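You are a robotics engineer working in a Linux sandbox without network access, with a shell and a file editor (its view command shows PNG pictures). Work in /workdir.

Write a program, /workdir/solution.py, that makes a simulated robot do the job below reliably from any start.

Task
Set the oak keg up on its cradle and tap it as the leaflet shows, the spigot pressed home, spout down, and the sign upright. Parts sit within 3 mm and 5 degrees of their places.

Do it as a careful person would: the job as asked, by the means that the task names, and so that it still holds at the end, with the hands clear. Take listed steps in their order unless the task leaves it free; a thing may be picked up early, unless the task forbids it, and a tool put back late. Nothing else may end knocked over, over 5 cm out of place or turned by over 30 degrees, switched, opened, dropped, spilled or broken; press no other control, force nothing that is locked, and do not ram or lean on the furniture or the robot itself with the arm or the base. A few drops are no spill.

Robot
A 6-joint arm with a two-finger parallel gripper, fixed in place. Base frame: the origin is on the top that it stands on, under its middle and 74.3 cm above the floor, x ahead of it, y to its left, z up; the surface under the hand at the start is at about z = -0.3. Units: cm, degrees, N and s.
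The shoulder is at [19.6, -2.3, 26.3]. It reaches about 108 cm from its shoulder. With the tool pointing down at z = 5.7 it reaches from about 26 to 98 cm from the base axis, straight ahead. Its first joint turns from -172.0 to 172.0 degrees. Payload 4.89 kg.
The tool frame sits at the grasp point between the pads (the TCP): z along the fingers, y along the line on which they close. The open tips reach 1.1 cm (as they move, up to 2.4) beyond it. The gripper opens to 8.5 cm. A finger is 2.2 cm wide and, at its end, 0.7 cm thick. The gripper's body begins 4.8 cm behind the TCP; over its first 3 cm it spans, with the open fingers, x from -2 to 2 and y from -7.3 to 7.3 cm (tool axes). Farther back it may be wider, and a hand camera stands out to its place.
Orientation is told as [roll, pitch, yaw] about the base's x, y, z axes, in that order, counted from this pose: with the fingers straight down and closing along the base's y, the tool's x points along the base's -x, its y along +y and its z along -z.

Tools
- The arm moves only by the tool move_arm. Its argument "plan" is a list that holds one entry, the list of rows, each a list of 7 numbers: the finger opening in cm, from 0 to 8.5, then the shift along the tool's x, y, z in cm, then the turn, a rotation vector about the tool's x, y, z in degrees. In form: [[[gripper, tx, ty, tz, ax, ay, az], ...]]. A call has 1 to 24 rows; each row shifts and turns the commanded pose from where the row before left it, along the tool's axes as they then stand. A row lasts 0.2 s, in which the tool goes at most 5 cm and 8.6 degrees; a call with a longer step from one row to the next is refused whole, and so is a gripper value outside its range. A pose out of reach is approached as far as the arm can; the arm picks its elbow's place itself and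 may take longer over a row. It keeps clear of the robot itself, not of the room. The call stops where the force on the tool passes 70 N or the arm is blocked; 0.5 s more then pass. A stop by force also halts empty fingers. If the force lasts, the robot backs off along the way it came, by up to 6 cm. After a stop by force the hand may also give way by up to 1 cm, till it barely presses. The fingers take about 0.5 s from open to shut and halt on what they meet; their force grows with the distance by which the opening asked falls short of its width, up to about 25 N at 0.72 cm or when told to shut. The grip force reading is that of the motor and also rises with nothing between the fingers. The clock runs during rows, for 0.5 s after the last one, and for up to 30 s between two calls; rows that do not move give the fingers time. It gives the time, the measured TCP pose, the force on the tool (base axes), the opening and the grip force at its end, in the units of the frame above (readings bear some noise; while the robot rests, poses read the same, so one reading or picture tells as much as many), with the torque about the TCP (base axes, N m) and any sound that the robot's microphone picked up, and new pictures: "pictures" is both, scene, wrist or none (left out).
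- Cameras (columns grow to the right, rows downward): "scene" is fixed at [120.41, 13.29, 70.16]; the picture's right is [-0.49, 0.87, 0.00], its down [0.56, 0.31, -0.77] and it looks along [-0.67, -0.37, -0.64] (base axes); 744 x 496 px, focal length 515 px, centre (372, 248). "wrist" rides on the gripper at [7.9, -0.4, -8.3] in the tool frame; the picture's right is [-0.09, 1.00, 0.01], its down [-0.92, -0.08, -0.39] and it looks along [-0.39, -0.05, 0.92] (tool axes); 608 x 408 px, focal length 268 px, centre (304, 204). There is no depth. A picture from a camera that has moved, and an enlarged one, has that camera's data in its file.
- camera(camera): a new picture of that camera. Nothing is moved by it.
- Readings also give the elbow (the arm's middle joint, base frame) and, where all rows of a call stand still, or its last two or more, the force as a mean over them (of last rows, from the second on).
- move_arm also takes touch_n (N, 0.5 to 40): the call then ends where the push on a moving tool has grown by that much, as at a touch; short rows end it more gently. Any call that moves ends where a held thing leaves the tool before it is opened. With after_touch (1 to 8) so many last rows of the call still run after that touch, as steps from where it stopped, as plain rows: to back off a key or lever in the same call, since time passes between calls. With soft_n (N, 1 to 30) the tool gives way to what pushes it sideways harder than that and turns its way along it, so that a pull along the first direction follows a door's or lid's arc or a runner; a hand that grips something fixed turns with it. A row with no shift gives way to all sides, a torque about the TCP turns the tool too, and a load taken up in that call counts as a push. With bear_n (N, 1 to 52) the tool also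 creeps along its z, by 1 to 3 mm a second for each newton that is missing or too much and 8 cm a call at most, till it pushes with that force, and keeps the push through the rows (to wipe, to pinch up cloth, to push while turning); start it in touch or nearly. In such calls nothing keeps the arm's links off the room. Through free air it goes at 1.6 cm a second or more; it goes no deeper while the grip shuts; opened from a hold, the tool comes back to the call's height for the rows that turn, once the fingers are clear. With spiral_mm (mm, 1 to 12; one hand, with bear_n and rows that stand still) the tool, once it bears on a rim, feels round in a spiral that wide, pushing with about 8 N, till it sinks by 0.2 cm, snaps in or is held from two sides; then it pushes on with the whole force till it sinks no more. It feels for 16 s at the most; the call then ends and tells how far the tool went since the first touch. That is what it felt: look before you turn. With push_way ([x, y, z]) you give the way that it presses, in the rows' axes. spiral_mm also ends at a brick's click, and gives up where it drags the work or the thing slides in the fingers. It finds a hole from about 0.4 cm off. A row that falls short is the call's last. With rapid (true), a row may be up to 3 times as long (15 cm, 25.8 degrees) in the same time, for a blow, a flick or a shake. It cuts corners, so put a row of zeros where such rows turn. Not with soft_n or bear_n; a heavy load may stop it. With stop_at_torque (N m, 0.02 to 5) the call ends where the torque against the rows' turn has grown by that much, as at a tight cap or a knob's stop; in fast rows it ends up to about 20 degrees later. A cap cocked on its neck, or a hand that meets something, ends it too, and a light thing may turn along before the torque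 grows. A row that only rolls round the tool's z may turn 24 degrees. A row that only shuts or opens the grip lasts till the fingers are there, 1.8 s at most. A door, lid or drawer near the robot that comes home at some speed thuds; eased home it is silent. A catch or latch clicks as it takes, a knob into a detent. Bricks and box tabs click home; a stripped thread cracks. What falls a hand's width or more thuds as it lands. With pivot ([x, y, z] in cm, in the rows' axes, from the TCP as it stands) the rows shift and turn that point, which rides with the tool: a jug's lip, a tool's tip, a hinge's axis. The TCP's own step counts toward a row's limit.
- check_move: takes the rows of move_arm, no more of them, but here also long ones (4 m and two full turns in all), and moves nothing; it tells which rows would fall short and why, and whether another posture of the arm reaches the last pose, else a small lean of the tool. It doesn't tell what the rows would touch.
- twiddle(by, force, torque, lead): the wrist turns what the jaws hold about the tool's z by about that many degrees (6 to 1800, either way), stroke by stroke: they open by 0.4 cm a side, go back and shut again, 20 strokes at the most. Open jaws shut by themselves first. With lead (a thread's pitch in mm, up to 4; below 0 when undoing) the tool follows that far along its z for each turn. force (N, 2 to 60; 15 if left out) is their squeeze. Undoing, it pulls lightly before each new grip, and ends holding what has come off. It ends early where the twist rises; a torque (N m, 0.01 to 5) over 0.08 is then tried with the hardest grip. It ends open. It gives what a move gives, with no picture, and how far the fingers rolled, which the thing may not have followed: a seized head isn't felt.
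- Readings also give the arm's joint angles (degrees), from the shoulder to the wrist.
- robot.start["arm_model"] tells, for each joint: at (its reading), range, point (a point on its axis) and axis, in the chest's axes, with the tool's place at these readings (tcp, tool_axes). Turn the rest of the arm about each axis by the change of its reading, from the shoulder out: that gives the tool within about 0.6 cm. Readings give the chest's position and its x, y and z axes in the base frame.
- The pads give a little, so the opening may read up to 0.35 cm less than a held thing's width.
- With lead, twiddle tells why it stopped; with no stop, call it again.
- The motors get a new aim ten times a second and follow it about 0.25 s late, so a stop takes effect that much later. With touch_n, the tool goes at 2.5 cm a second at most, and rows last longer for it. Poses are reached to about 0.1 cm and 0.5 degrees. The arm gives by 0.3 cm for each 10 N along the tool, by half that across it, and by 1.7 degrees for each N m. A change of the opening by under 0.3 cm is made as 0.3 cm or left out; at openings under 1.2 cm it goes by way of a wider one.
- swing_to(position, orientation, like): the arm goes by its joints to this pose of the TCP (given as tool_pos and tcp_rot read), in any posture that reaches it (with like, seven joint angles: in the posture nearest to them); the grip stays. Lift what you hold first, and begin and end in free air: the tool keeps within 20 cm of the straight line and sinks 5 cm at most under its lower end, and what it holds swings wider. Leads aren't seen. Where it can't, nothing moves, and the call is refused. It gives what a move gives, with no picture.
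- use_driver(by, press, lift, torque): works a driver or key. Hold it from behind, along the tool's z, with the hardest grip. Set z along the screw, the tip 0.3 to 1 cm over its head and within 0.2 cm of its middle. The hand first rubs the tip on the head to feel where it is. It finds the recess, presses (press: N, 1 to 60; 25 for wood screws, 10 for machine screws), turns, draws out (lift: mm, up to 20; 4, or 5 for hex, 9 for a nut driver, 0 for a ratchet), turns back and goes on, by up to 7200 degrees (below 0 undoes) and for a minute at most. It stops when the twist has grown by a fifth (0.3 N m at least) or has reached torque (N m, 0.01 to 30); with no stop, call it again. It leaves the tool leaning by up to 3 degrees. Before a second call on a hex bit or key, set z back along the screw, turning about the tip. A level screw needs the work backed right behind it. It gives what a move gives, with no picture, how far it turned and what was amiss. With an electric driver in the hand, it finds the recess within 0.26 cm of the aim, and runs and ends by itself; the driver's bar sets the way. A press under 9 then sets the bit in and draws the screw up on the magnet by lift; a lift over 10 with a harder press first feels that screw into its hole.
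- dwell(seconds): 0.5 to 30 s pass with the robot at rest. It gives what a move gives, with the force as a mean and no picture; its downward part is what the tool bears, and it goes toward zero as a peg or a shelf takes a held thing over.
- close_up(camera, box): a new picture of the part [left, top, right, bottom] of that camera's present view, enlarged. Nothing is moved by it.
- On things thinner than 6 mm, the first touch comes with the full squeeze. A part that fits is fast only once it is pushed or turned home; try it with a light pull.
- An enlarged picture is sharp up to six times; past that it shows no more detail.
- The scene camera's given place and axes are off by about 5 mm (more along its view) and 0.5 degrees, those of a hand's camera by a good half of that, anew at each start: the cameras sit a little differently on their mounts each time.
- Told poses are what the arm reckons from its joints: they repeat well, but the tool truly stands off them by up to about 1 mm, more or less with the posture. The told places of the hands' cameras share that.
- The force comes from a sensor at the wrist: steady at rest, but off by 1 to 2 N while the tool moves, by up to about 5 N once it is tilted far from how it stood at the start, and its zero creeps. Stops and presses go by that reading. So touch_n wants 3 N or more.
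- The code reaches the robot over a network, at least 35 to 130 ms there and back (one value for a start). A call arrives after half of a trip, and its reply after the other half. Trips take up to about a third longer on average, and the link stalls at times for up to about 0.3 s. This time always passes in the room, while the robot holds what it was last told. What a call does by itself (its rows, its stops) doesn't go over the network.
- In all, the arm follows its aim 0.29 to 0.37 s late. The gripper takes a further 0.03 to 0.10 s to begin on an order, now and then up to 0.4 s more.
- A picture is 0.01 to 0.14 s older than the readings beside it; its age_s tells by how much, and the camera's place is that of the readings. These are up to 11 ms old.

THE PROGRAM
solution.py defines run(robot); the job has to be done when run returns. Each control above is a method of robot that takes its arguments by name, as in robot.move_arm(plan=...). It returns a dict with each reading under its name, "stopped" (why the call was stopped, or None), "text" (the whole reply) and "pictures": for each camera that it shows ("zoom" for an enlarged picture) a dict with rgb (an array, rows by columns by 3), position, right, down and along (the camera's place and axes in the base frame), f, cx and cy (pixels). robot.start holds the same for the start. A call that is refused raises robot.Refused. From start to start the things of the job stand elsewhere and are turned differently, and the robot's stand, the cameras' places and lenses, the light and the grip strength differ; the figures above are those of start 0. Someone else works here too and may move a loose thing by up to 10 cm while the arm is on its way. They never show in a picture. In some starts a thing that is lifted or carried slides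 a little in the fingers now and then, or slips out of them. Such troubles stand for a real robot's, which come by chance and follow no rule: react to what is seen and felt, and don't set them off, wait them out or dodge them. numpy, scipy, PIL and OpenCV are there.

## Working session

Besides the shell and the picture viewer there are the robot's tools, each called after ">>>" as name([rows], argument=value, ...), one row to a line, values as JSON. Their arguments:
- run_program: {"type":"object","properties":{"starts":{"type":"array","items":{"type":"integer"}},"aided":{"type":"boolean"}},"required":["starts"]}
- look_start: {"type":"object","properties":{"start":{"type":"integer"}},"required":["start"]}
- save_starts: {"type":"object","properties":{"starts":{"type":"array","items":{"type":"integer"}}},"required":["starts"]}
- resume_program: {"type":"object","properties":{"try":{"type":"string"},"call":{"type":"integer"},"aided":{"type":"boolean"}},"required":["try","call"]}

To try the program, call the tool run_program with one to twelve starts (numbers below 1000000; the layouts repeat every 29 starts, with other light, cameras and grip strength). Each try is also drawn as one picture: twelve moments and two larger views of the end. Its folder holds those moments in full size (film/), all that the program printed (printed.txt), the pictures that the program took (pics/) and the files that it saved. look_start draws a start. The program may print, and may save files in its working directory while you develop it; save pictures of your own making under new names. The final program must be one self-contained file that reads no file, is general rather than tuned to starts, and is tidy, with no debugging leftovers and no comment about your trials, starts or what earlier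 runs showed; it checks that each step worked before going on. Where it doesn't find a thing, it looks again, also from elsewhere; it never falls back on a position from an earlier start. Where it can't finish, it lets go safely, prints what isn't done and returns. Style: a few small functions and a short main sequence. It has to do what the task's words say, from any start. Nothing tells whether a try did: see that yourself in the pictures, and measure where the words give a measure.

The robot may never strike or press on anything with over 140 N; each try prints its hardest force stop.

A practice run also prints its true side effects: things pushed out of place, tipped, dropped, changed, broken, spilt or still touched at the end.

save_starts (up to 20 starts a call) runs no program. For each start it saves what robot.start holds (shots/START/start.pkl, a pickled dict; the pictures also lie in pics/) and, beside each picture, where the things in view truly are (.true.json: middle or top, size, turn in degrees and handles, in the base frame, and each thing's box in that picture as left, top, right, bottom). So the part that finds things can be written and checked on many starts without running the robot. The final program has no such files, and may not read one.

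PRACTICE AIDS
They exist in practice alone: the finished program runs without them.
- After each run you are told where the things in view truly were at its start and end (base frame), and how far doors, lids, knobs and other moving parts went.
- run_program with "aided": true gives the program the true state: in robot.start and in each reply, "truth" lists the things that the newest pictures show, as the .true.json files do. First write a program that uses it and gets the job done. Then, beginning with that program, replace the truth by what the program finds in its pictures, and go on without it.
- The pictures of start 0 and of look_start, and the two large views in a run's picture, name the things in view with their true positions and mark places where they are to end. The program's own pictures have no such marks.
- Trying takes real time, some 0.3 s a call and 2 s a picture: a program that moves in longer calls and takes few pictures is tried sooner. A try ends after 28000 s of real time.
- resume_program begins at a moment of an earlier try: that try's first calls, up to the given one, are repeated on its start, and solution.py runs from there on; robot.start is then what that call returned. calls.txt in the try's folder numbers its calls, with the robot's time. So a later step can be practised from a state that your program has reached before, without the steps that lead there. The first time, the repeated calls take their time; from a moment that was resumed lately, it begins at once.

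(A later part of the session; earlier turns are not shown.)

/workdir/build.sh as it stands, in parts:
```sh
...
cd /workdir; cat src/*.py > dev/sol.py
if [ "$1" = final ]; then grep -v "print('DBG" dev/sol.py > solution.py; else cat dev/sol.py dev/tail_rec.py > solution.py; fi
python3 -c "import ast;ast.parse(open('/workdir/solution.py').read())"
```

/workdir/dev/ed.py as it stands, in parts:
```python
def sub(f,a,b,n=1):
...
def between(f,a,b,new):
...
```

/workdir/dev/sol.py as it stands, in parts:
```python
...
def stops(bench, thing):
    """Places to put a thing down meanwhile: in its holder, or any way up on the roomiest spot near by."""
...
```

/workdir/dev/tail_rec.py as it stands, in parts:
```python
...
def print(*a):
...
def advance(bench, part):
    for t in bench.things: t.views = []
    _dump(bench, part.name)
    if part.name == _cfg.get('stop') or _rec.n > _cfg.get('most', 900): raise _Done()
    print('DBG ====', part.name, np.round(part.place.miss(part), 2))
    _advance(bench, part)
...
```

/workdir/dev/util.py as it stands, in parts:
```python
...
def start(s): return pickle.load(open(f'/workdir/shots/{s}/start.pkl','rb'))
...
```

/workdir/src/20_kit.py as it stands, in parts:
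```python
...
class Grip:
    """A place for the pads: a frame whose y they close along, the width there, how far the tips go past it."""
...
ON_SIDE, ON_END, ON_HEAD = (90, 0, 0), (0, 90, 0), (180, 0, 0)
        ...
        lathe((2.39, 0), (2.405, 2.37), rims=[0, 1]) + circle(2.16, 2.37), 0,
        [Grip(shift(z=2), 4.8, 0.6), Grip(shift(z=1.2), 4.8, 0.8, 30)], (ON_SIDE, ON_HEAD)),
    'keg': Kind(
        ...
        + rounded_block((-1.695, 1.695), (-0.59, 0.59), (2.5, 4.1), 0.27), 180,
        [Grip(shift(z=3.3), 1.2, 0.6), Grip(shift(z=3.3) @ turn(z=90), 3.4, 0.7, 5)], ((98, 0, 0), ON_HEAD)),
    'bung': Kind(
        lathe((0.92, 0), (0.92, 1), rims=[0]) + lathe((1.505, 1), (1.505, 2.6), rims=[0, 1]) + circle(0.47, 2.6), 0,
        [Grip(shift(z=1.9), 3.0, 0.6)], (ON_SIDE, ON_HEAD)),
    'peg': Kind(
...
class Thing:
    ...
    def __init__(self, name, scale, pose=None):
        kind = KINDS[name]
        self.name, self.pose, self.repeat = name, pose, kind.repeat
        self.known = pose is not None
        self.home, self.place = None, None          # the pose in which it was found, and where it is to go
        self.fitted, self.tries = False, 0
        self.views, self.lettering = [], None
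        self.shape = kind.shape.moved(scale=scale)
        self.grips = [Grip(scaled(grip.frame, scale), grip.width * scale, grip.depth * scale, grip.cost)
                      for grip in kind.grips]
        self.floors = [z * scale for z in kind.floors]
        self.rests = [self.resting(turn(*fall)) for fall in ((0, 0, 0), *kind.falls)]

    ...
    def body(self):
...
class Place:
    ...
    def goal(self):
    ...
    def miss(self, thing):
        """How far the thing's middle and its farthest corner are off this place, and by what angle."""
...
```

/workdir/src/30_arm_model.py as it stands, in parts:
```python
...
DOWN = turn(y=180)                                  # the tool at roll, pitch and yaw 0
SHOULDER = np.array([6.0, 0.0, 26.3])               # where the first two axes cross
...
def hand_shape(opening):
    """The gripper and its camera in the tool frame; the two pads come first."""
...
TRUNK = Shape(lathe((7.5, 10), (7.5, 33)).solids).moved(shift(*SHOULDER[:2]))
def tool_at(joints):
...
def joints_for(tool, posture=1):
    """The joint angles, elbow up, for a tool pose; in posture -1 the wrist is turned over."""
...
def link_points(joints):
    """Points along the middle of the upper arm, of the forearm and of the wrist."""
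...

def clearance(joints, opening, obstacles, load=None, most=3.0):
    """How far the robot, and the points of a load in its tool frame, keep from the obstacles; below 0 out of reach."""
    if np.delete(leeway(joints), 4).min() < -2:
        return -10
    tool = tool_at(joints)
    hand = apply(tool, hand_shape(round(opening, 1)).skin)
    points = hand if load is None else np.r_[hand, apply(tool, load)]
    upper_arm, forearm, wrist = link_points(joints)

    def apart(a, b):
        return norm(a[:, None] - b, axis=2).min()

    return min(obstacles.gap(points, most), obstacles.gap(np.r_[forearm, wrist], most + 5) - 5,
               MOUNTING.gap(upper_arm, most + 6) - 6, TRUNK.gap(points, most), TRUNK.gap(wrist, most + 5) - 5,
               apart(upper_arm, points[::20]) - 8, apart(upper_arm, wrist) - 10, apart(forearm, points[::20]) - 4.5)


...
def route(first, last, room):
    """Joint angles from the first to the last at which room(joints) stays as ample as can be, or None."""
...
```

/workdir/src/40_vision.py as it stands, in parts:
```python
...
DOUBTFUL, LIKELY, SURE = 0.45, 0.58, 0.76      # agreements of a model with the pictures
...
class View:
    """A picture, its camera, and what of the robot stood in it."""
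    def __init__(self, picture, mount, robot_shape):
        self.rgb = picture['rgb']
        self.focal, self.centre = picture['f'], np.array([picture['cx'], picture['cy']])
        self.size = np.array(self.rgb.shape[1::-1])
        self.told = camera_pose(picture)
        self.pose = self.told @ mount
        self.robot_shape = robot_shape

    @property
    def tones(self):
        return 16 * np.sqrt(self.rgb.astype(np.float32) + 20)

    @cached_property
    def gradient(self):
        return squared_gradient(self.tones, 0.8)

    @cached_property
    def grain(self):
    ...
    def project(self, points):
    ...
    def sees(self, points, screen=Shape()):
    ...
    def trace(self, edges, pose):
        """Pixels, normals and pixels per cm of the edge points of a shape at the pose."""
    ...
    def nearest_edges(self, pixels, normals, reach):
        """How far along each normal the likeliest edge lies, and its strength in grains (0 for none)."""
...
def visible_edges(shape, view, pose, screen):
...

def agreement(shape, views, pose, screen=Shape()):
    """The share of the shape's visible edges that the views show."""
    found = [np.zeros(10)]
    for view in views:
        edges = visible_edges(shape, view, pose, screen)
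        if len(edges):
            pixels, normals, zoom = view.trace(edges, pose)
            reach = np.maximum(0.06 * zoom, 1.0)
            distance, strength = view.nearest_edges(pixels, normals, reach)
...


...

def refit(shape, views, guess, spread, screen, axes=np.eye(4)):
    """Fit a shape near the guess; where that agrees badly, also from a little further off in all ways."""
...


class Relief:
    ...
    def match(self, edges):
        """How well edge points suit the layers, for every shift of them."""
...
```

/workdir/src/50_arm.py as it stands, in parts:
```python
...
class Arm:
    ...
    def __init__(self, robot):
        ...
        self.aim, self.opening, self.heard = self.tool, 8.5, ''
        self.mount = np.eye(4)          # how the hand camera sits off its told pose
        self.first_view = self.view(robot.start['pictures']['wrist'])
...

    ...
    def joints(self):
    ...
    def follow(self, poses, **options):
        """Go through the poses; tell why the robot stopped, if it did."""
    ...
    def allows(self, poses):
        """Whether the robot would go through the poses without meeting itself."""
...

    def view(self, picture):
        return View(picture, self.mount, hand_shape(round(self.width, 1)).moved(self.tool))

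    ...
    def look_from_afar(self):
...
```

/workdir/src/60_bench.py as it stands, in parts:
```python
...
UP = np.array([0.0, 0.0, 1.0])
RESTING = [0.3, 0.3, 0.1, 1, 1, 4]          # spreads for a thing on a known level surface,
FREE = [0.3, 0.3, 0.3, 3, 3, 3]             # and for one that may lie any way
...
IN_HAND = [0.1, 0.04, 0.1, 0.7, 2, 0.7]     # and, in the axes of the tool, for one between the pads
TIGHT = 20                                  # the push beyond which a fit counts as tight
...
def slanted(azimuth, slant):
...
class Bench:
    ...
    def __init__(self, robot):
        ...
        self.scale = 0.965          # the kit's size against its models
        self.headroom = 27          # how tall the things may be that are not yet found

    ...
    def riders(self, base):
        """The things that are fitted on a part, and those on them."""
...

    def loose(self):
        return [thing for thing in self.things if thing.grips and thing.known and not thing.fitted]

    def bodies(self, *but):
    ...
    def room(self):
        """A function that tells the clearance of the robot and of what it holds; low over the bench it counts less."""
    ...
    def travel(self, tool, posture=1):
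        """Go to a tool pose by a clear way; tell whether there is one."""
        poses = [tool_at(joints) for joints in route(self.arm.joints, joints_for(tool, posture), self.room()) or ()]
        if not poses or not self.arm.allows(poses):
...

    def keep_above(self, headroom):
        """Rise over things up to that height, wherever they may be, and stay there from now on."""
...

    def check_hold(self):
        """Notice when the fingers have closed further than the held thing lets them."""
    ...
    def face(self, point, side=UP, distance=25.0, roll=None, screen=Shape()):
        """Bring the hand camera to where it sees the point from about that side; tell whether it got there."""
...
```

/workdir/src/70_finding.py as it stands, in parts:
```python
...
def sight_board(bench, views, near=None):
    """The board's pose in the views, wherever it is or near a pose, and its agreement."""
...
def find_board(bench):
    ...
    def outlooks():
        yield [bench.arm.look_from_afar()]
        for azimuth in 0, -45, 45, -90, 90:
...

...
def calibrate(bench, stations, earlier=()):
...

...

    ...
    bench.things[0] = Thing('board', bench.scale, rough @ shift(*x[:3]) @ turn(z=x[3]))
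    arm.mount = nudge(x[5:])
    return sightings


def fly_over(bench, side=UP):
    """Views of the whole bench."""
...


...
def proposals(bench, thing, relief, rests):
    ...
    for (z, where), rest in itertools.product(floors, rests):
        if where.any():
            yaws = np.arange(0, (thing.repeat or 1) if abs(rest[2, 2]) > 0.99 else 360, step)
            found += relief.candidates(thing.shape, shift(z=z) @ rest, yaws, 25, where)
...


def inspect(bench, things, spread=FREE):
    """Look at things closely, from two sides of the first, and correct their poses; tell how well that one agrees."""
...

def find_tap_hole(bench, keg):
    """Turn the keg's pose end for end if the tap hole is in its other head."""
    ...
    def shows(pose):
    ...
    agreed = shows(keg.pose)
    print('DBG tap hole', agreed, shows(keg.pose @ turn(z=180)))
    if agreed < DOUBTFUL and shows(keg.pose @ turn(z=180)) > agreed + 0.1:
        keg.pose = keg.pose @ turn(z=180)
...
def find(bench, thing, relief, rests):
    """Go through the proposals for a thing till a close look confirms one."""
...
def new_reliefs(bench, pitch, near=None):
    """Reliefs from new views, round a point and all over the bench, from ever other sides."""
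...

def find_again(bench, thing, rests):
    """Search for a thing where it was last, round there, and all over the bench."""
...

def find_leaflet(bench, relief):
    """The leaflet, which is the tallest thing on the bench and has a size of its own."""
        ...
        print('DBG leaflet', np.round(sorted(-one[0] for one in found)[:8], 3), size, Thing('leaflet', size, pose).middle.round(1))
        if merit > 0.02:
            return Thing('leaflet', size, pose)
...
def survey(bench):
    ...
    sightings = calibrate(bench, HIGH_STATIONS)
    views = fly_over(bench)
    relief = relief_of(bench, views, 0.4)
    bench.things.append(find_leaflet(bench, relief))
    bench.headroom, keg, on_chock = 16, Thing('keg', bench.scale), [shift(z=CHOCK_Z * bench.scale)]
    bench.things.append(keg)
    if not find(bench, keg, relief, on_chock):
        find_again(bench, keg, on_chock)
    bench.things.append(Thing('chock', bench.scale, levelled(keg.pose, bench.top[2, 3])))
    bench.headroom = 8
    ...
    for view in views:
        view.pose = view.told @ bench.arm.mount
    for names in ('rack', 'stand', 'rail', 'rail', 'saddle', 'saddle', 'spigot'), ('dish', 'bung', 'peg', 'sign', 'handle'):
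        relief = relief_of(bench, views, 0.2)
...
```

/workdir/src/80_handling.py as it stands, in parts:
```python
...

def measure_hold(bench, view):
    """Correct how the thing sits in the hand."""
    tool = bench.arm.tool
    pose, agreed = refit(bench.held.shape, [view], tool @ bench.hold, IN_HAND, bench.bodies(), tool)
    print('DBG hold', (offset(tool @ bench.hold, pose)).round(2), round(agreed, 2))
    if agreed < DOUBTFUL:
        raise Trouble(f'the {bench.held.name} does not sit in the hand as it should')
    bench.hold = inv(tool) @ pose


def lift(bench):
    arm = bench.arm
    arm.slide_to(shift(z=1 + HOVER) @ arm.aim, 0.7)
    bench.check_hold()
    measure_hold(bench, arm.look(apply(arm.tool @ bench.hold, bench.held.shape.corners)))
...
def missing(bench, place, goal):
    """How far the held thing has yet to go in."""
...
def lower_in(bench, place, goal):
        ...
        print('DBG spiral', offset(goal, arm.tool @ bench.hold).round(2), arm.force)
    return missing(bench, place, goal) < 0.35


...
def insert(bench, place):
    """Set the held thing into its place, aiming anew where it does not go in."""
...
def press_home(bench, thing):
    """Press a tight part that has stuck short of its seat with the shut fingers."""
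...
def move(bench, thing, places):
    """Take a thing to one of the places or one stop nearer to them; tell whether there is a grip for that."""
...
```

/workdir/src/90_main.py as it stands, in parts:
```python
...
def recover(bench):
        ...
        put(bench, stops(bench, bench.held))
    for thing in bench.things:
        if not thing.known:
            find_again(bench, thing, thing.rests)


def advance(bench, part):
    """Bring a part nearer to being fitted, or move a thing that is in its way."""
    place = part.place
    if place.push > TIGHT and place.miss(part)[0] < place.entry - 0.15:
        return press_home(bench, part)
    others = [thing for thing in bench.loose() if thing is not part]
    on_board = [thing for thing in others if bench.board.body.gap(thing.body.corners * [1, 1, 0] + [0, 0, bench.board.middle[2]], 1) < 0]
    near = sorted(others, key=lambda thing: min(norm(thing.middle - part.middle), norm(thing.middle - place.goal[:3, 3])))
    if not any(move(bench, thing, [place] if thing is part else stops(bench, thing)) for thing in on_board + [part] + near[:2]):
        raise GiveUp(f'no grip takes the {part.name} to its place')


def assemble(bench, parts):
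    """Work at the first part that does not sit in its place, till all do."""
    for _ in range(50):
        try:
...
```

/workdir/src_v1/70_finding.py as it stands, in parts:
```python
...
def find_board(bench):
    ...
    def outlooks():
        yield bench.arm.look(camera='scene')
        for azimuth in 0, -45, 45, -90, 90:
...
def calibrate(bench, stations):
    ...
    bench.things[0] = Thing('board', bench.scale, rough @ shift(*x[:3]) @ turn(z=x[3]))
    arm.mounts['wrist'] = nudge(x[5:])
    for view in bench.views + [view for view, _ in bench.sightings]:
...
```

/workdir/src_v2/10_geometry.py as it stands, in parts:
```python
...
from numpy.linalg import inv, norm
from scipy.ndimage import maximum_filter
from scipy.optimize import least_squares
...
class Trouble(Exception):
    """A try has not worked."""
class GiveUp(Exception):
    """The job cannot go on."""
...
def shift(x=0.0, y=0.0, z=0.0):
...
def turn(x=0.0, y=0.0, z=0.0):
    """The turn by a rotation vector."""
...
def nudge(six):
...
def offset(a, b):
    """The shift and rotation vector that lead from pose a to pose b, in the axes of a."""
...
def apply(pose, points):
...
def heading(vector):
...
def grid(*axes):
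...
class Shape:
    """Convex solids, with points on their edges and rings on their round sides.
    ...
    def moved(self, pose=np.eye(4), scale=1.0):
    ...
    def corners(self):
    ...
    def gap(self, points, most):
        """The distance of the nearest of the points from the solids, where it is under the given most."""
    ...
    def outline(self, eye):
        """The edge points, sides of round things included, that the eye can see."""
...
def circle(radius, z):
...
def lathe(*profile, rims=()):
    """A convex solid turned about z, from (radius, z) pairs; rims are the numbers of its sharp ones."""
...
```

```bash
cd /workdir && PYTHONPATH=dev python3 - <<'E'
from ed import *
# kit
sub('20_kit.py',"lathe((0.92, 0), (0.92, 1), rims=[0]) + lathe((1.505, 1), (1.505, 2.6), rims=[0, 1]) + circle(0.47, 2.6), 0,\n        [Grip(shift(z=1.9), 3.0, 0.6)], (ON_SIDE, ON_HEAD)),",
"lathe((0.88, 0), (1.0, 0.12), (1.0, 1), rims=[0]) + lathe((1.505, 1), (1.505, 2.6), rims=[0, 1])\n        + circle(0.47, 2.6), 0, [Grip(shift(z=1.9), 3.0, 0.6)], (ON_SIDE, (58, 0, 0), ON_HEAD)),")
sub('20_kit.py',"3.4, 0.7, 5)], ((98, 0, 0), ON_HEAD)),","3.4, 1.0, 5)],\n        ((98, 0, 0), (0, 66, 0), ON_END, ON_HEAD)),")
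sub('20_kit.py',"Grip(shift(z=2), 4.8, 0.6)","Grip(shift(z=2), 4.8, 0.85)")
sub('20_kit.py',"self.fitted, self.tries = False, 0","self.fitted, self.sought, self.tries = False, False, 0")
# vision
sub('40_vision.py',"        self.robot_shape = robot_shape\n","        self.robot_shape = robot_shape\n        self.doubt = 0.0            # how far aside all that it shows may be, against other views\n")
between('40_vision.py','def agreement','def refit','''def agreement(shape, views, poses, screen):
    """The share of the shape's edges that the views show, each at its pose; hidden edges count a little."""
    found, count = 0, 10
    for view, pose in zip(views, poses):
        edges = shape.outline((inv(pose) @ view.pose)[:3, 3])
        seen = view.sees(apply(pose, edges[:, :3]), screen)
        count += np.where(seen, 1, 0.1).sum()
        if seen.any():
            pixels, normals, zoom = view.trace(edges[seen], pose)
            reach = np.maximum(0.06 * zoom, 1.0)
            distance, strength = view.nearest_edges(pixels, normals, reach)
            found += np.minimum(strength / 4, 1) @ (np.abs(distance) < reach)
    return found / count


def edge_equations(view, edges, poses, reach):
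    """Per edge point: how far off its edge lies, how far that is trusted, how far off it may be,
    how it moves from the first of the poses to each of the others, and with the view's doubt."""
    if not len(edges):
        return np.zeros((4 + len(poses), 0))
    pixels, normals, zoom = view.trace(edges, poses[0])
    distance, strength = view.nearest_edges(pixels, normals, np.maximum(reach * zoom, 1.5))
    trust = 0.15 * strength ** 2 / (strength ** 2 + 25) / (0.3 ** 2 + (0.01 * zoom) ** 2)
    moves = [((view.project(apply(pose, edges[:, :3])) - pixels) * normals).sum(1) for pose in poses[1:]]
    return np.array([distance, trust, np.maximum(0.5 * reach * zoom, 0.7), *moves, *normals.T * zoom * view.doubt])


def fit_pose(shape, views, guess, spread, reach=0.4, screen=Shape(), axes=np.eye(4)):
    """The pose near the guess at which the shape's edges meet those in the views, and their agreement.

    spread tells how far the guess may be off along and about the given axes; the screen hides edges.
    """
    if not views:
        return guess, 0.0
    pivot = shift(*(apply(guess, shape.middle) - axes[:3, 3])) @ axes
    ways, rest = np.diag(spread)[np.flatnonzero(spread)].astype(float), inv(pivot) @ guess
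    count, x = len(ways), np.zeros(len(ways) + 2 * len(views))

    def asides():
        return [shift(*view.pose[:3, :2] @ aside * view.doubt) for view, aside in zip(views, x[count:].reshape(-1, 2))]

    for number, reach in enumerate(np.geomspace(reach, 0.06, 7)):
        poses = np.array([pivot @ nudge((x[:count] + step) @ ways) @ rest for step in 1e-3 * np.eye(count + 1, count, -1)])
        if number in (0, 3):
            seen = [visible_edges(shape, view, poses[0], screen) for view in views]
        equations = [edge_equations(view, edges, aside @ poses, reach) for view, edges, aside in zip(views, seen, asides())]
        distance, trust, limit, *moves = np.hstack(equations)[:-2]
        slopes, step = np.r_[1e3 * np.array(moves), block_diag(*[rows[-2:] for rows in equations])], 0 * x
        for _ in range(5):
            weighted = slopes * trust / (1 + ((step @ slopes - distance) / limit) ** 2) ** 2
            prior = 1 / (1 + (np.arange(len(x)) < count) * (x + step) ** 2 / 3)
            step = np.linalg.solve(weighted @ slopes.T + np.diag(prior), weighted @ distance - prior * x)
        x += step
        x[count:] = np.clip(x[count:], -3, 3)
    pose = pivot @ nudge(x[:count] @ ways) @ rest
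    return pose, agreement(shape, views, [aside @ pose for aside in asides()], screen)


''')
sub('10_geometry.py',"from scipy.ndimage","from scipy.linalg import block_diag\nfrom scipy.ndimage")
# arm model
sub('30_arm_model.py',"def clearance(",'''def arm_shape(joints):
    """The arm's links, roughly."""
    cube = grid(*[(-4.5, 4.5)] * 3).reshape(-1, 1, 3)
    return sum((Shape([(points + cube).reshape(-1, 3)]) for points in link_points(joints)), TRUNK)


def clearance(''')
# arm
between('50_arm.py',"        self.mount = np.eye(4)","    @property\n    def tool",'''        self.first = {name: View(picture, np.eye(4), Shape()) for name, picture in robot.start['pictures'].items()}
        self.mounts = {name: np.eye(4) for name in self.first}          # how the cameras sit off their told poses
        self.lens = inv(self.tool) @ self.first['wrist'].told

''')
between('50_arm.py',"    def view(self",None,'''    def swing_to(self, joints):
        """Go by the joints, which also leads from one posture to the other."""
        tool = tool_at(joints)
        angles = Rotation.from_matrix((tool @ DOWN)[:3, :3]).as_euler('xyz', degrees=True)
        self.reading = self.robot.swing_to(position=tool[:3, 3].tolist(), orientation=angles.tolist(),
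                                           like=np.insert(joints, 2, 0).tolist())
        self.aim = self.tool
        return self.reading['stopped']

    def view(self, picture, camera='wrist'):
        hand = hand_shape(round(self.width, 1)).moved(self.tool)
        return View(picture, self.mounts[camera], hand if camera == 'wrist' else hand + arm_shape(self.joints))

    def look(self, points=None, camera='wrist'):
        """A view, enlarged round the points where there are any."""
        if points is not None:
            whole = self.first[camera]
            pose = (self.tool @ self.lens if camera == 'wrist' else whole.told) @ self.mounts[camera]
            pixels = np.clip(whole.project(apply(whole.told @ inv(pose), points)), 0, whole.size)
            half = whole.size * np.clip(0.6 * ((np.ptp(pixels, axis=0) + 10) / whole.size).max(), 1 / 12, 1 / 2)
            middle = np.clip((pixels.min(0) + pixels.max(0)) / 2, half, whole.size - half)
            if half[0] < 0.45 * whole.size[0]:
                box = np.r_[middle - half, middle + half].round().astype(int).tolist()
                return self.view(self.robot.close_up(camera=camera, box=box)['pictures']['zoom'], camera)
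        return self.view(self.robot.camera(camera=camera)['pictures'][camera], camera)


''')
# bench
between('60_bench.py',"        poses = [tool_at(joints) for joints in route","    def keep_above",'''        arm = self.arm
        way = route(arm.joints, joints_for(tool, posture), self.room())
        if way is None:
            return False
        kept = [joints for joints in way if abs(joints[4]) > 8 or posture * arm.joints[4] > 0]
        for number, (_, leg) in enumerate(itertools.groupby(kept, lambda joints: joints[4] > 0)):
            stopped = number and arm.swing_to(next(leg))
            poses = [tool_at(joints) for joints in leg]
            if not stopped and not arm.allows(poses):
                return False
            stopped = stopped or arm.follow(poses)
            self.check_hold()
            if stopped:
                raise Trouble(f'the arm was stopped: {stopped}')
        return True

''')
# finding
sub('70_finding.py',"bench.arm.look_from_afar()","bench.arm.look(camera='scene')",0)
sub('70_finding.py',"arm.mount = nudge(x[5:])","arm.mounts['wrist'] = nudge(x[5:])")
sub('70_finding.py',"bench.arm.mount\n","bench.arm.mounts['wrist']\n")
sub('70_finding.py',"def fly_over",'''def calibrate_scene(bench, views):
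    """Measure how the scene camera sits, by its views of the board."""
    pose, _ = sight_board(bench, views, bench.board.pose)
    pose, agreed = fit_pose(bench.board.shape, views, bench.board.pose if pose is None else pose, [0.5] * 6, 0.3,
                            bench.bodies(bench.board))
    print('DBG scene', offset(bench.board.pose, pose).round(2), agreed, offset(views[0].told, bench.board.pose @ inv(pose) @ views[0].told).round(2))
    if agreed > DOUBTFUL:
        bench.arm.mounts['scene'] = inv(views[0].told) @ bench.board.pose @ inv(pose) @ views[0].told
        bench.scene_doubt = 0.12


def fly_over''')
sub('60_bench.py',"        self.headroom = 27 ","        self.scene_doubt = 1.0      # how far off the scene camera's views may be\n        self.headroom = 27 ")
between('70_finding.py','def inspect','def find_tap_hole','''def close_ups(bench, things):
    """A view of each thing from where the camera is; over the board, they are set right by the board's edges."""
    board, views = bench.board, [bench.arm.look(thing.body.corners) for thing in things]
    pose, agreed = board.pose, 0
    if bench.over_board(things[0]):
        pose, agreed = fit_pose(board.shape, [bench.arm.look(board.body.corners)], board.pose, [0.07, 0.07, 0.03, 0, 0, 0.1],
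                                0.25, bench.bodies(board))
        print('DBG   register', offset(board.pose, pose).round(2), round(agreed, 2))
    for view in views:
        view.pose, view.doubt = board.pose @ inv(pose) @ view.pose if agreed > LIKELY else view.pose, 0.06
    return views


def inspect(bench, things, resting=False):
    """Look at things closely, from two sides of the first, and correct their poses; tell how well that one agrees."""
    first, seen = things[0], []
    front, heights = heading(SHOULDER - first.middle), first.body.corners[:, 2]
    crown = np.r_[first.middle[:2], heights.max() - 0.3 * np.ptp(heights)]
    for azimuth in 50, -50, 140, -140:
        side = slanted(front + azimuth, 38)
        if len(seen) < 2 and bench.face(crown, side, 19 + first.shape.radius, screen=bench.bodies(first, *bench.riders(first))):
            seen.append(close_ups(bench, things))
    for number, thing in reversed(list(enumerate(things))):
        thing.views, screen = [views[number] for views in seen], bench.bodies(thing)
        if resting:
            pose, agreed = fit_pose(thing.shape, thing.views, thing.pose, RESTING, 0.4, screen)
            agreed *= abs(apply(pose - thing.pose, thing.shape.middle)[2]) < 0.6
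        else:
            pose, agreed = refit(thing.shape, thing.views, thing.pose, FREE, screen)
        print('DBG   seen', thing.name, offset(thing.pose, pose).round(2), round(agreed, 2))
        thing.known = agreed > LIKELY
        thing.pose = pose if thing.known else thing.pose
    return agreed


''')
sub('70_finding.py',"""    print('DBG tap hole', agreed, shows(keg.pose @ turn(z=180)))\n""","""    print('DBG tap hole', agreed)\n""")
sub('70_finding.py',"        if where.any():\n","        if where.any() and (rest[2, 2] > 0.99 or z in (0, bench.board.floors[-1])):\n")
between('70_finding.py','def find_again','def find_leaflet','''def find_again(bench, thing, rests, searches=6):
    """Search for a thing where it was last, round there, and all over the bench; tell whether it was found."""
    headroom, near = bench.headroom, None if thing.pose is None else thing.middle
    try:
        bench.keep_above(max(headroom, np.ptp(thing.shape.corners[:, 2]) + 1.5))
        thing.known = near is not None and inspect(bench, [thing]) > LIKELY + 0.07
        reliefs = itertools.islice(new_reliefs(bench, 0.4 if thing.name == 'keg' else 0.2, near), searches)
        return thing.known or any(find(bench, thing, relief, rests) for relief in reliefs)
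    finally:
        bench.headroom = headroom


''')
sub('70_finding.py',"if merit > 0.02:","if merit > 0.04:")
sub('70_finding.py',"""    if not find(bench, keg, relief, on_chock):
        find_again(bench, keg, on_chock)
""","""    if not find(bench, keg, relief, on_chock) and not find_again(bench, keg, on_chock):
        raise GiveUp('the keg was not found')
""")
sub('70_finding.py',"    views = fly_over(bench)\n    relief =","    views = fly_over(bench)\n    from_afar = bench.arm.look(bench.board.body.corners, 'scene')\n    relief =")
sub('70_finding.py',"""    for thing in bench.things:
        if not thing.known:
            find_again(bench, thing, thing.rests)
    inspect(bench, [keg])
""","""    calibrate_scene(bench, [from_afar, bench.arm.look(bench.board.body.corners, 'scene')])
""")
sub('60_bench.py',"    def loose(self):",'''    def over_board(self, thing):
        return self.board.body.gap(thing.body.corners * [1, 1, 0] + self.board.middle * UP, 1) < 0

    def loose(self):''')
# handling
between('80_handling.py','def measure_hold','def lift','''def measure_hold(bench, view):
    """Correct how the thing sits in the hand, by the hand camera's view and one from the scene camera."""
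    thing, tool = bench.held, bench.arm.tool
    from_afar = bench.arm.look(apply(tool @ bench.hold, thing.shape.corners), 'scene')
    from_afar.doubt = bench.scene_doubt
    pose, both = refit(thing.shape, [view, from_afar], tool @ bench.hold, IN_HAND, bench.bodies(), tool)
    agreed = max(both, agreement(thing.shape, [view], [pose], bench.bodies()))
    print('DBG hold', (offset(tool @ bench.hold, pose)).round(2), round(both, 2), round(agreement(thing.shape, [view], [pose], bench.bodies()), 2))
    if agreed < DOUBTFUL:
        raise Trouble(f'the {thing.name} does not sit in the hand as it should')
    bench.hold = inv(tool) @ pose


''')
sub('80_handling.py',"    return missing(bench, place, goal) < 0.35\n","    return missing(bench, place, goal) < 0.35 or not place.entry\n")
between('90_main.py','    for thing in bench.things:\n        if not thing.known','def assemble','''    for thing in bench.things:
        thing.sought = not thing.known and (thing.sought or not find_again(bench, thing, thing.rests, searches=2))


def advance(bench, part):
    """Bring a part nearer to being fitted, or move a thing that is in its way."""
    place = part.place
    if not part.known and not find_again(bench, part, part.rests):
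        raise GiveUp(f'the {part.name} was not found')
    if place.push > TIGHT and place.miss(part)[0] < place.entry - 0.15:
        return press_home(bench, part)
    others = [thing for thing in bench.loose() if thing is not part]
    near = [thing for thing in others if thing.body.gap(np.array([part.middle, place.goal[:3, 3]]), 9) < 9]
    for thing in [thing for thing in others if bench.over_board(thing) and not thing.tries] + [part] + near:
        if move(bench, thing, [place] if thing is part else stops(bench, thing)):
            return None
    raise GiveUp(f'no grip takes the {part.name} to its place')


''')
sub('dev/tail_rec.py',"np.round(part.place.miss(part), 2))","part.known and np.round(part.place.miss(part), 2))")
E
./build.sh; cat > S <<'E'
#!/bin/bash
# S runprefix: short summary of each log
for d in $(ls -d /workdir/runs/${1}*); do echo "## $(basename $d)"; python3 - $d <<'P'
import sys,re
out=[]; fs=[]; hs=[]
for l in open(sys.argv[1]+'/log.txt'):
    l=re.sub(r'  +',' ',l.rstrip()).replace('[ ','[').replace(' ]',']'); m=re.match(r'\[(\d+)\] (.*)',l)
    if not m: out.append(l[:150]); continue
    n,t=m.groups()
    if t.startswith('DBG found'): w=re.match(r'DBG found (\w+) \[(\S+).*?\] (\S+)',t); fs.append(f'{w[1][:3]}{w[3][1:]}')
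    elif t.startswith('DBG hold'): hs.append(float(t.split()[-2]))
    elif t.startswith('DBG ===='): w=t.split(); out.append(f'{n}:{w[2]}' + (t[t.index('['):] if '[' in t and float(w[3][1:])<2 else ''))
    elif t.startswith('DBG final'):
        v=list(map(float,t[t.index('[')+1:t.index(']')].split()))
        if v[0]>0.15 or v[2]>2.5 or 'False' in t: out.append(t[4:])
    elif 'JAM' in t: out.append('J')
    elif t.startswith('DBG spiral'): out.append('spiral')
    elif t.startswith('DBG pull'): out.append('pull'+t[8:14])
    elif 'SOUND' in t: out.append('<'+t.split(': ')[1]+'>')
    elif 'STOP' in t:
        if 'sank' not in t: out.append(f'\n  {n} '+t[:70])
    elif not t.startswith('DBG'): out.append(f'\n  {n} '+t[:150])
print(' '.join(fs),'| hold min',min(hs,default=0)); print(' '.join(out))
P
done
E
chmod +x S
```

```text
(no output)
```

>>> run_program(starts=[0,8,10], aided=true)

```text
start 0: the program ran to its end; ended at 1033 s after 728 calls; force stops 0; side effects: none; picture: runs/020_start0/film.png
truly, at the start (base frame, cm): cradle rail middle [23.4, -49.8, 1.6], turned 59.0 degrees; cradle saddle middle [18.6, -18.8, 2.3], turned -62.0 degrees; cradle rail middle [34.0, -26.3, 1.6], turned -143.0 degrees; cradle saddle middle [7.3, -24.0, 2.3], turned -20.0 degrees; small oak keg middle [79.3, -26.1, 7.2], turned -178.0 degrees; spigot handle middle [57.8, -40.7, 1.6], turned -175.0 degrees; wooden bung middle [47.2, -20.4, 2.4], turned 95.0 degrees; vent peg middle [78.7, -8.1, 1.3], turned -97.0 degrees; copper drip dish middle [92.8, -23.4, 0.8], turned 66.0 degrees; chalk sign middle [16.3, -39.0, 2.7], turned -178.0 degrees; wooden spigot middle [38.1, -42.1, 2.6], turned -178.0 degrees
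truly, at the end (base frame, cm): cradle rail middle [58.6, -27.9, 2.3], turned 92.0 degrees; cradle saddle middle [54.6, -32.3, 4.1], turned 2.0 degrees; cradle rail middle [50.2, -28.3, 2.3], turned -88.0 degrees; cradle saddle middle [54.2, -23.9, 4.1], turned -178.0 degrees; small oak keg middle [54.4, -28.1, 10.9], turned -178.0 degrees; spigot handle middle [54.0, -17.7, 8.8], turned 3.0 degrees; wooden bung middle [54.5, -28.1, 17.9], turned 9.0 degrees; vent peg middle [54.5, -28.1, 19.2], turned -84.0 degrees; copper drip dish middle [53.9, -17.8, 1.6], turned -23.0 degrees; chalk sign middle [47.6, -16.6, 3.0], turned 2.0 degrees; wooden spigot middle [54.1, -19.8, 6.6], turned -178.0 degrees; keg leaflet middle [59.3, -57.6, 12.0], turned -179.0 degrees
the bung is not where it was
the saddle has slipped out
real 992 s, robot 862 s, cpu 128

start 8: the program ran to its end; ended at 1392 s after 819 calls; force stops 0; side effects: none; picture: runs/020_start8/film.png
truly, at the start (base frame, cm): cradle rail middle [65.5, -40.8, 1.8], turned -115.0 degrees; cradle saddle middle [39.8, -29.4, 2.5], turned -71.0 degrees; cradle rail middle [19.5, -32.5, 1.8], turned 18.0 degrees; cradle saddle middle [29.4, -48.5, 2.5], turned 135.0 degrees; small oak keg middle [31.4, 16.8, 7.7], turned -84.0 degrees; spigot handle middle [53.9, -33.2, 1.8], turned -35.0 degrees; vent peg middle [46.8, -51.8, 1.5], turned -96.0 degrees; copper drip dish middle [45.1, 7.0, 1.0], turned 93.0 degrees; chalk sign middle [48.1, -45.3, 2.9], turned -84.0 degrees; wooden spigot middle [50.1, -23.1, 2.9], turned -84.0 degrees; keg leaflet middle [63.3, -4.5, 12.7], turned -78.0 degrees
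truly, at the end (base frame, cm): cradle rail middle [34.7, -3.6, 2.6], turned -174.0 degrees; cradle saddle middle [30.7, -8.4, 4.5], turned -84.0 degrees; cradle rail middle [35.6, -12.4, 2.6], turned 6.0 degrees; cradle saddle middle [39.5, -7.5, 4.5], turned 96.0 degrees; small oak keg middle [35.1, -8.0, 11.7], turned -84.0 degrees; spigot handle middle [53.9, -33.2, 1.8], turned -35.0 degrees; vent peg middle [46.8, -51.8, 1.5], turned -96.0 degrees; copper drip dish middle [24.1, -9.1, 1.8], turned -44.0 degrees; chalk sign middle [48.1, -45.3, 2.9], turned -84.0 degrees; wooden spigot middle [50.1, -23.1, 2.9], turned -84.0 degrees; keg leaflet middle [63.3, -4.5, 12.7], turned -78.0 degrees
there is no way to put the spigot there
there is no way to put the spigot there
there is no way to put the spigot there
there is no way to put the spigot there
there is no way to put the spigot there
there is no way to put the spigot there
there is no way to put the spigot there
there is no way to put the spigot there
there is no way to put the spigot there
there is no way to put the spigot there
there is no way to put the spigot there
there is no way to put the spigot there
Traceback (most recent call last):
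  File "solution.py", line 1728, in run
    try: _run(_rec)
         ~~~~^^^^^^
  File "solution.py", line 1696, in run
    assemble(bench, parts)
    ~~~~~~~~^^^^^^^^^^^^^^
  File "solution.py", line 1686, in assemble
    raise GiveUp(f'the {part.name} could not be fitted')
<run_path>.GiveUp: the spigot could not be fitted

real 1165 s, robot 880 s, cpu 282

start 10: the program ran to its end; ended at 607 s after 370 calls; force stops 0; side effects: none; picture: runs/020_start10/film.png
truly, at the start (base frame, cm): cradle rail middle [98.5, -7.7, 1.6], turned 5.0 degrees; cradle saddle middle [61.8, -39.4, 2.3], turned 91.0 degrees; cradle rail middle [78.0, -35.7, 1.6], turned -34.0 degrees; cradle saddle middle [106.0, -25.1, 2.3], turned 66.0 degrees; small oak keg middle [40.2, 7.9, 7.3], turned -41.0 degrees; spigot handle middle [87.1, -10.2, 1.6], turned 39.0 degrees; wooden bung middle [30.0, 17.9, 0.9], turned -124.0 degrees; vent peg middle [68.4, 2.3, 1.3], turned -78.0 degrees; copper drip dish middle [38.0, -13.0, 0.8], turned -98.0 degrees; chalk sign middle [95.0, -25.7, 2.7], turned -41.0 degrees; wooden spigot middle [81.2, -8.4, 2.7], turned -41.0 degrees; keg leaflet middle [74.1, 19.2, 12.5], turned -46.0 degrees
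truly, at the end (base frame, cm): cradle rail middle [56.6, -4.8, 2.3], turned 50.0 degrees; cradle saddle middle [57.1, -10.8, 4.2], turned -41.0 degrees; cradle rail middle [63.0, -10.3, 2.3], turned 50.0 degrees; cradle saddle middle [62.6, -4.4, 4.2], turned 139.0 degrees; small oak keg middle [40.2, 7.9, 7.3], turned -41.0 degrees; spigot handle middle [87.1, -10.2, 1.6], turned 39.0 degrees; vent peg middle [68.4, 2.3, 1.3], turned -78.0 degrees; copper drip dish middle [38.9, -28.4, 0.8], turned -107.0 degrees; chalk sign middle [95.0, -25.7, 2.7], turned -41.0 degrees; wooden spigot middle [81.2, -8.4, 2.7], turned -41.0 degrees
the dish has slipped out
the fingers did not get the dish
Traceback (most recent call last):
  File "solution.py", line 1728, in run
    try: _run(_rec)
         ~~~~^^^^^^
  File "solution.py", line 1696, in run
    assemble(bench, parts)
    ~~~~~~~~^^^^^^^^^^^^^^
  File "solution.py", line 1687, in assemble
    advance(bench, part)
    ~~~~~~~^^^^^^^^^^^^^
  File "solution.py", line 1756, in advance
    _advance(bench, part)
    ~~~~~~~~^^^^^^^^^^^^^
  File "solution.py", line 1671, in advance
    raise GiveUp(f'no grip takes the {part.name} to its place')
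<run_path>.GiveUp: no grip takes the dish to its place

real 475 s, robot 360 s, cpu 110
```

```bash
cd /workdir && ./S 020; ls runs | tail -3
```

```text
## 020_start0
keg.83 rac.93 sta.79 rai.9 rai.85 sad.8 sad.84 spi.93 dis.92 bun.88 peg.92 sig.9 han.93 bun.87 sad.9 | hold min 0.69
161:rail 
  165 the bung is not where it was 199:rail 227:rail 256:rail spiral 286:saddle spiral 327:saddle 
  338 STOP stopped in row 19: the held thing left the tool; the commanded po 
  338 the saddle has slipped out 366:saddle 396:dish 428:keg 457:spigot <snap> pull -0.42 pull -0.14 501:handle J 546:bung 607:peg 669:sign final rail [0.09 0.13 0.42] False final saddle [0.19 0.33 1.31] True final saddle [0.18 0.19 0.2] False final keg [0.17 0.21 0.23] True final spigot [0.19 0.2 0.76] True final handle [0.08 0.16 2.53] True final sign [0.18 0.2 0.75] True 
  728 real 992 s, robot 862 s, cpu 128
## 020_start10
keg.85 rac.84 sta.85 rai.89 rai.88 sad.93 sad.88 spi.95 dis.93 bun.94 peg.91 sig.69 han.95 dis.92 dis.86 | hold min 0.69
159:rail spiral 192:rail spiral 224:saddle spiral 256:saddle 289:dish 
  300 STOP stopped in row 12: the held thing left the tool; the commanded po 
  300 the dish has slipped out 331:dish 
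  339 the fingers did not get the dish 370:dish 
  370 Traceback (most recent call last):  File "solution.py", line 1728, in run  try: _run(_rec)  ~~~~^^^^^^  File "solution.py", line 1696, in run  assemble(bench, parts)  ~~~~~~~~^^^^^^^^^^^^^^  File "solution.py", line 1687, in assemble  advance(bench, part)  ~~~~~~~^^^^^^^^^^^^^  File "solution.py", line 1756, in advance  _advance(bench, part)  ~~~~~~~~^^^^^^^^^^^^^  File "solution.py", line 1671, in advance  raise GiveUp(f'no grip takes the {part.name} to its place') <run_path>.GiveUp: no grip takes the dish to its place  
  370 real 475 s, robot 360 s, cpu 110
## 020_start8
keg.79 rac.87 sta.88 rai.86 rai.89 sad.9 sad.91 spi.4 dis.88 bun.93 peg.91 sig.89 han.91 spi.94 | hold min 0.77
207:rail 238:rail spiral 269:saddle 298:saddle spiral 330:dish 361:keg 391:spigot 
  405 there is no way to put the spigot there 427:spigot 
  441 there is no way to put the spigot there 463:spigot 
  477 there is no way to put the spigot there 499:spigot 
  513 there is no way to put the spigot there 535:spigot 
  549 there is no way to put the spigot there 570:spigot 
  584 there is no way to put the spigot there 606:spigot 
  615 there is no way to put the spigot there 633:spigot 
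  647 there is no way to put the spigot there 669:spigot 
  683 there is no way to put the spigot there spiral 706:spigot 
  720 there is no way to put the spigot there 743:spigot 
  757 there is no way to put the spigot there spiral 782:spigot 
  796 there is no way to put the spigot there 
  819 Traceback (most recent call last):  File "solution.py", line 1728, in run  try: _run(_rec)  ~~~~^^^^^^  File "solution.py", line 1696, in run  assemble(bench, parts)  ~~~~~~~~^^^^^^^^^^^^^^  File "solution.py", line 1686, in assemble  raise GiveUp(f'the {part.name} could not be fitted') <run_path>.GiveUp: the spigot could not be fitted  
  819 real 1165 s, robot 880 s, cpu 282
020_start0
020_start10
020_start8
```

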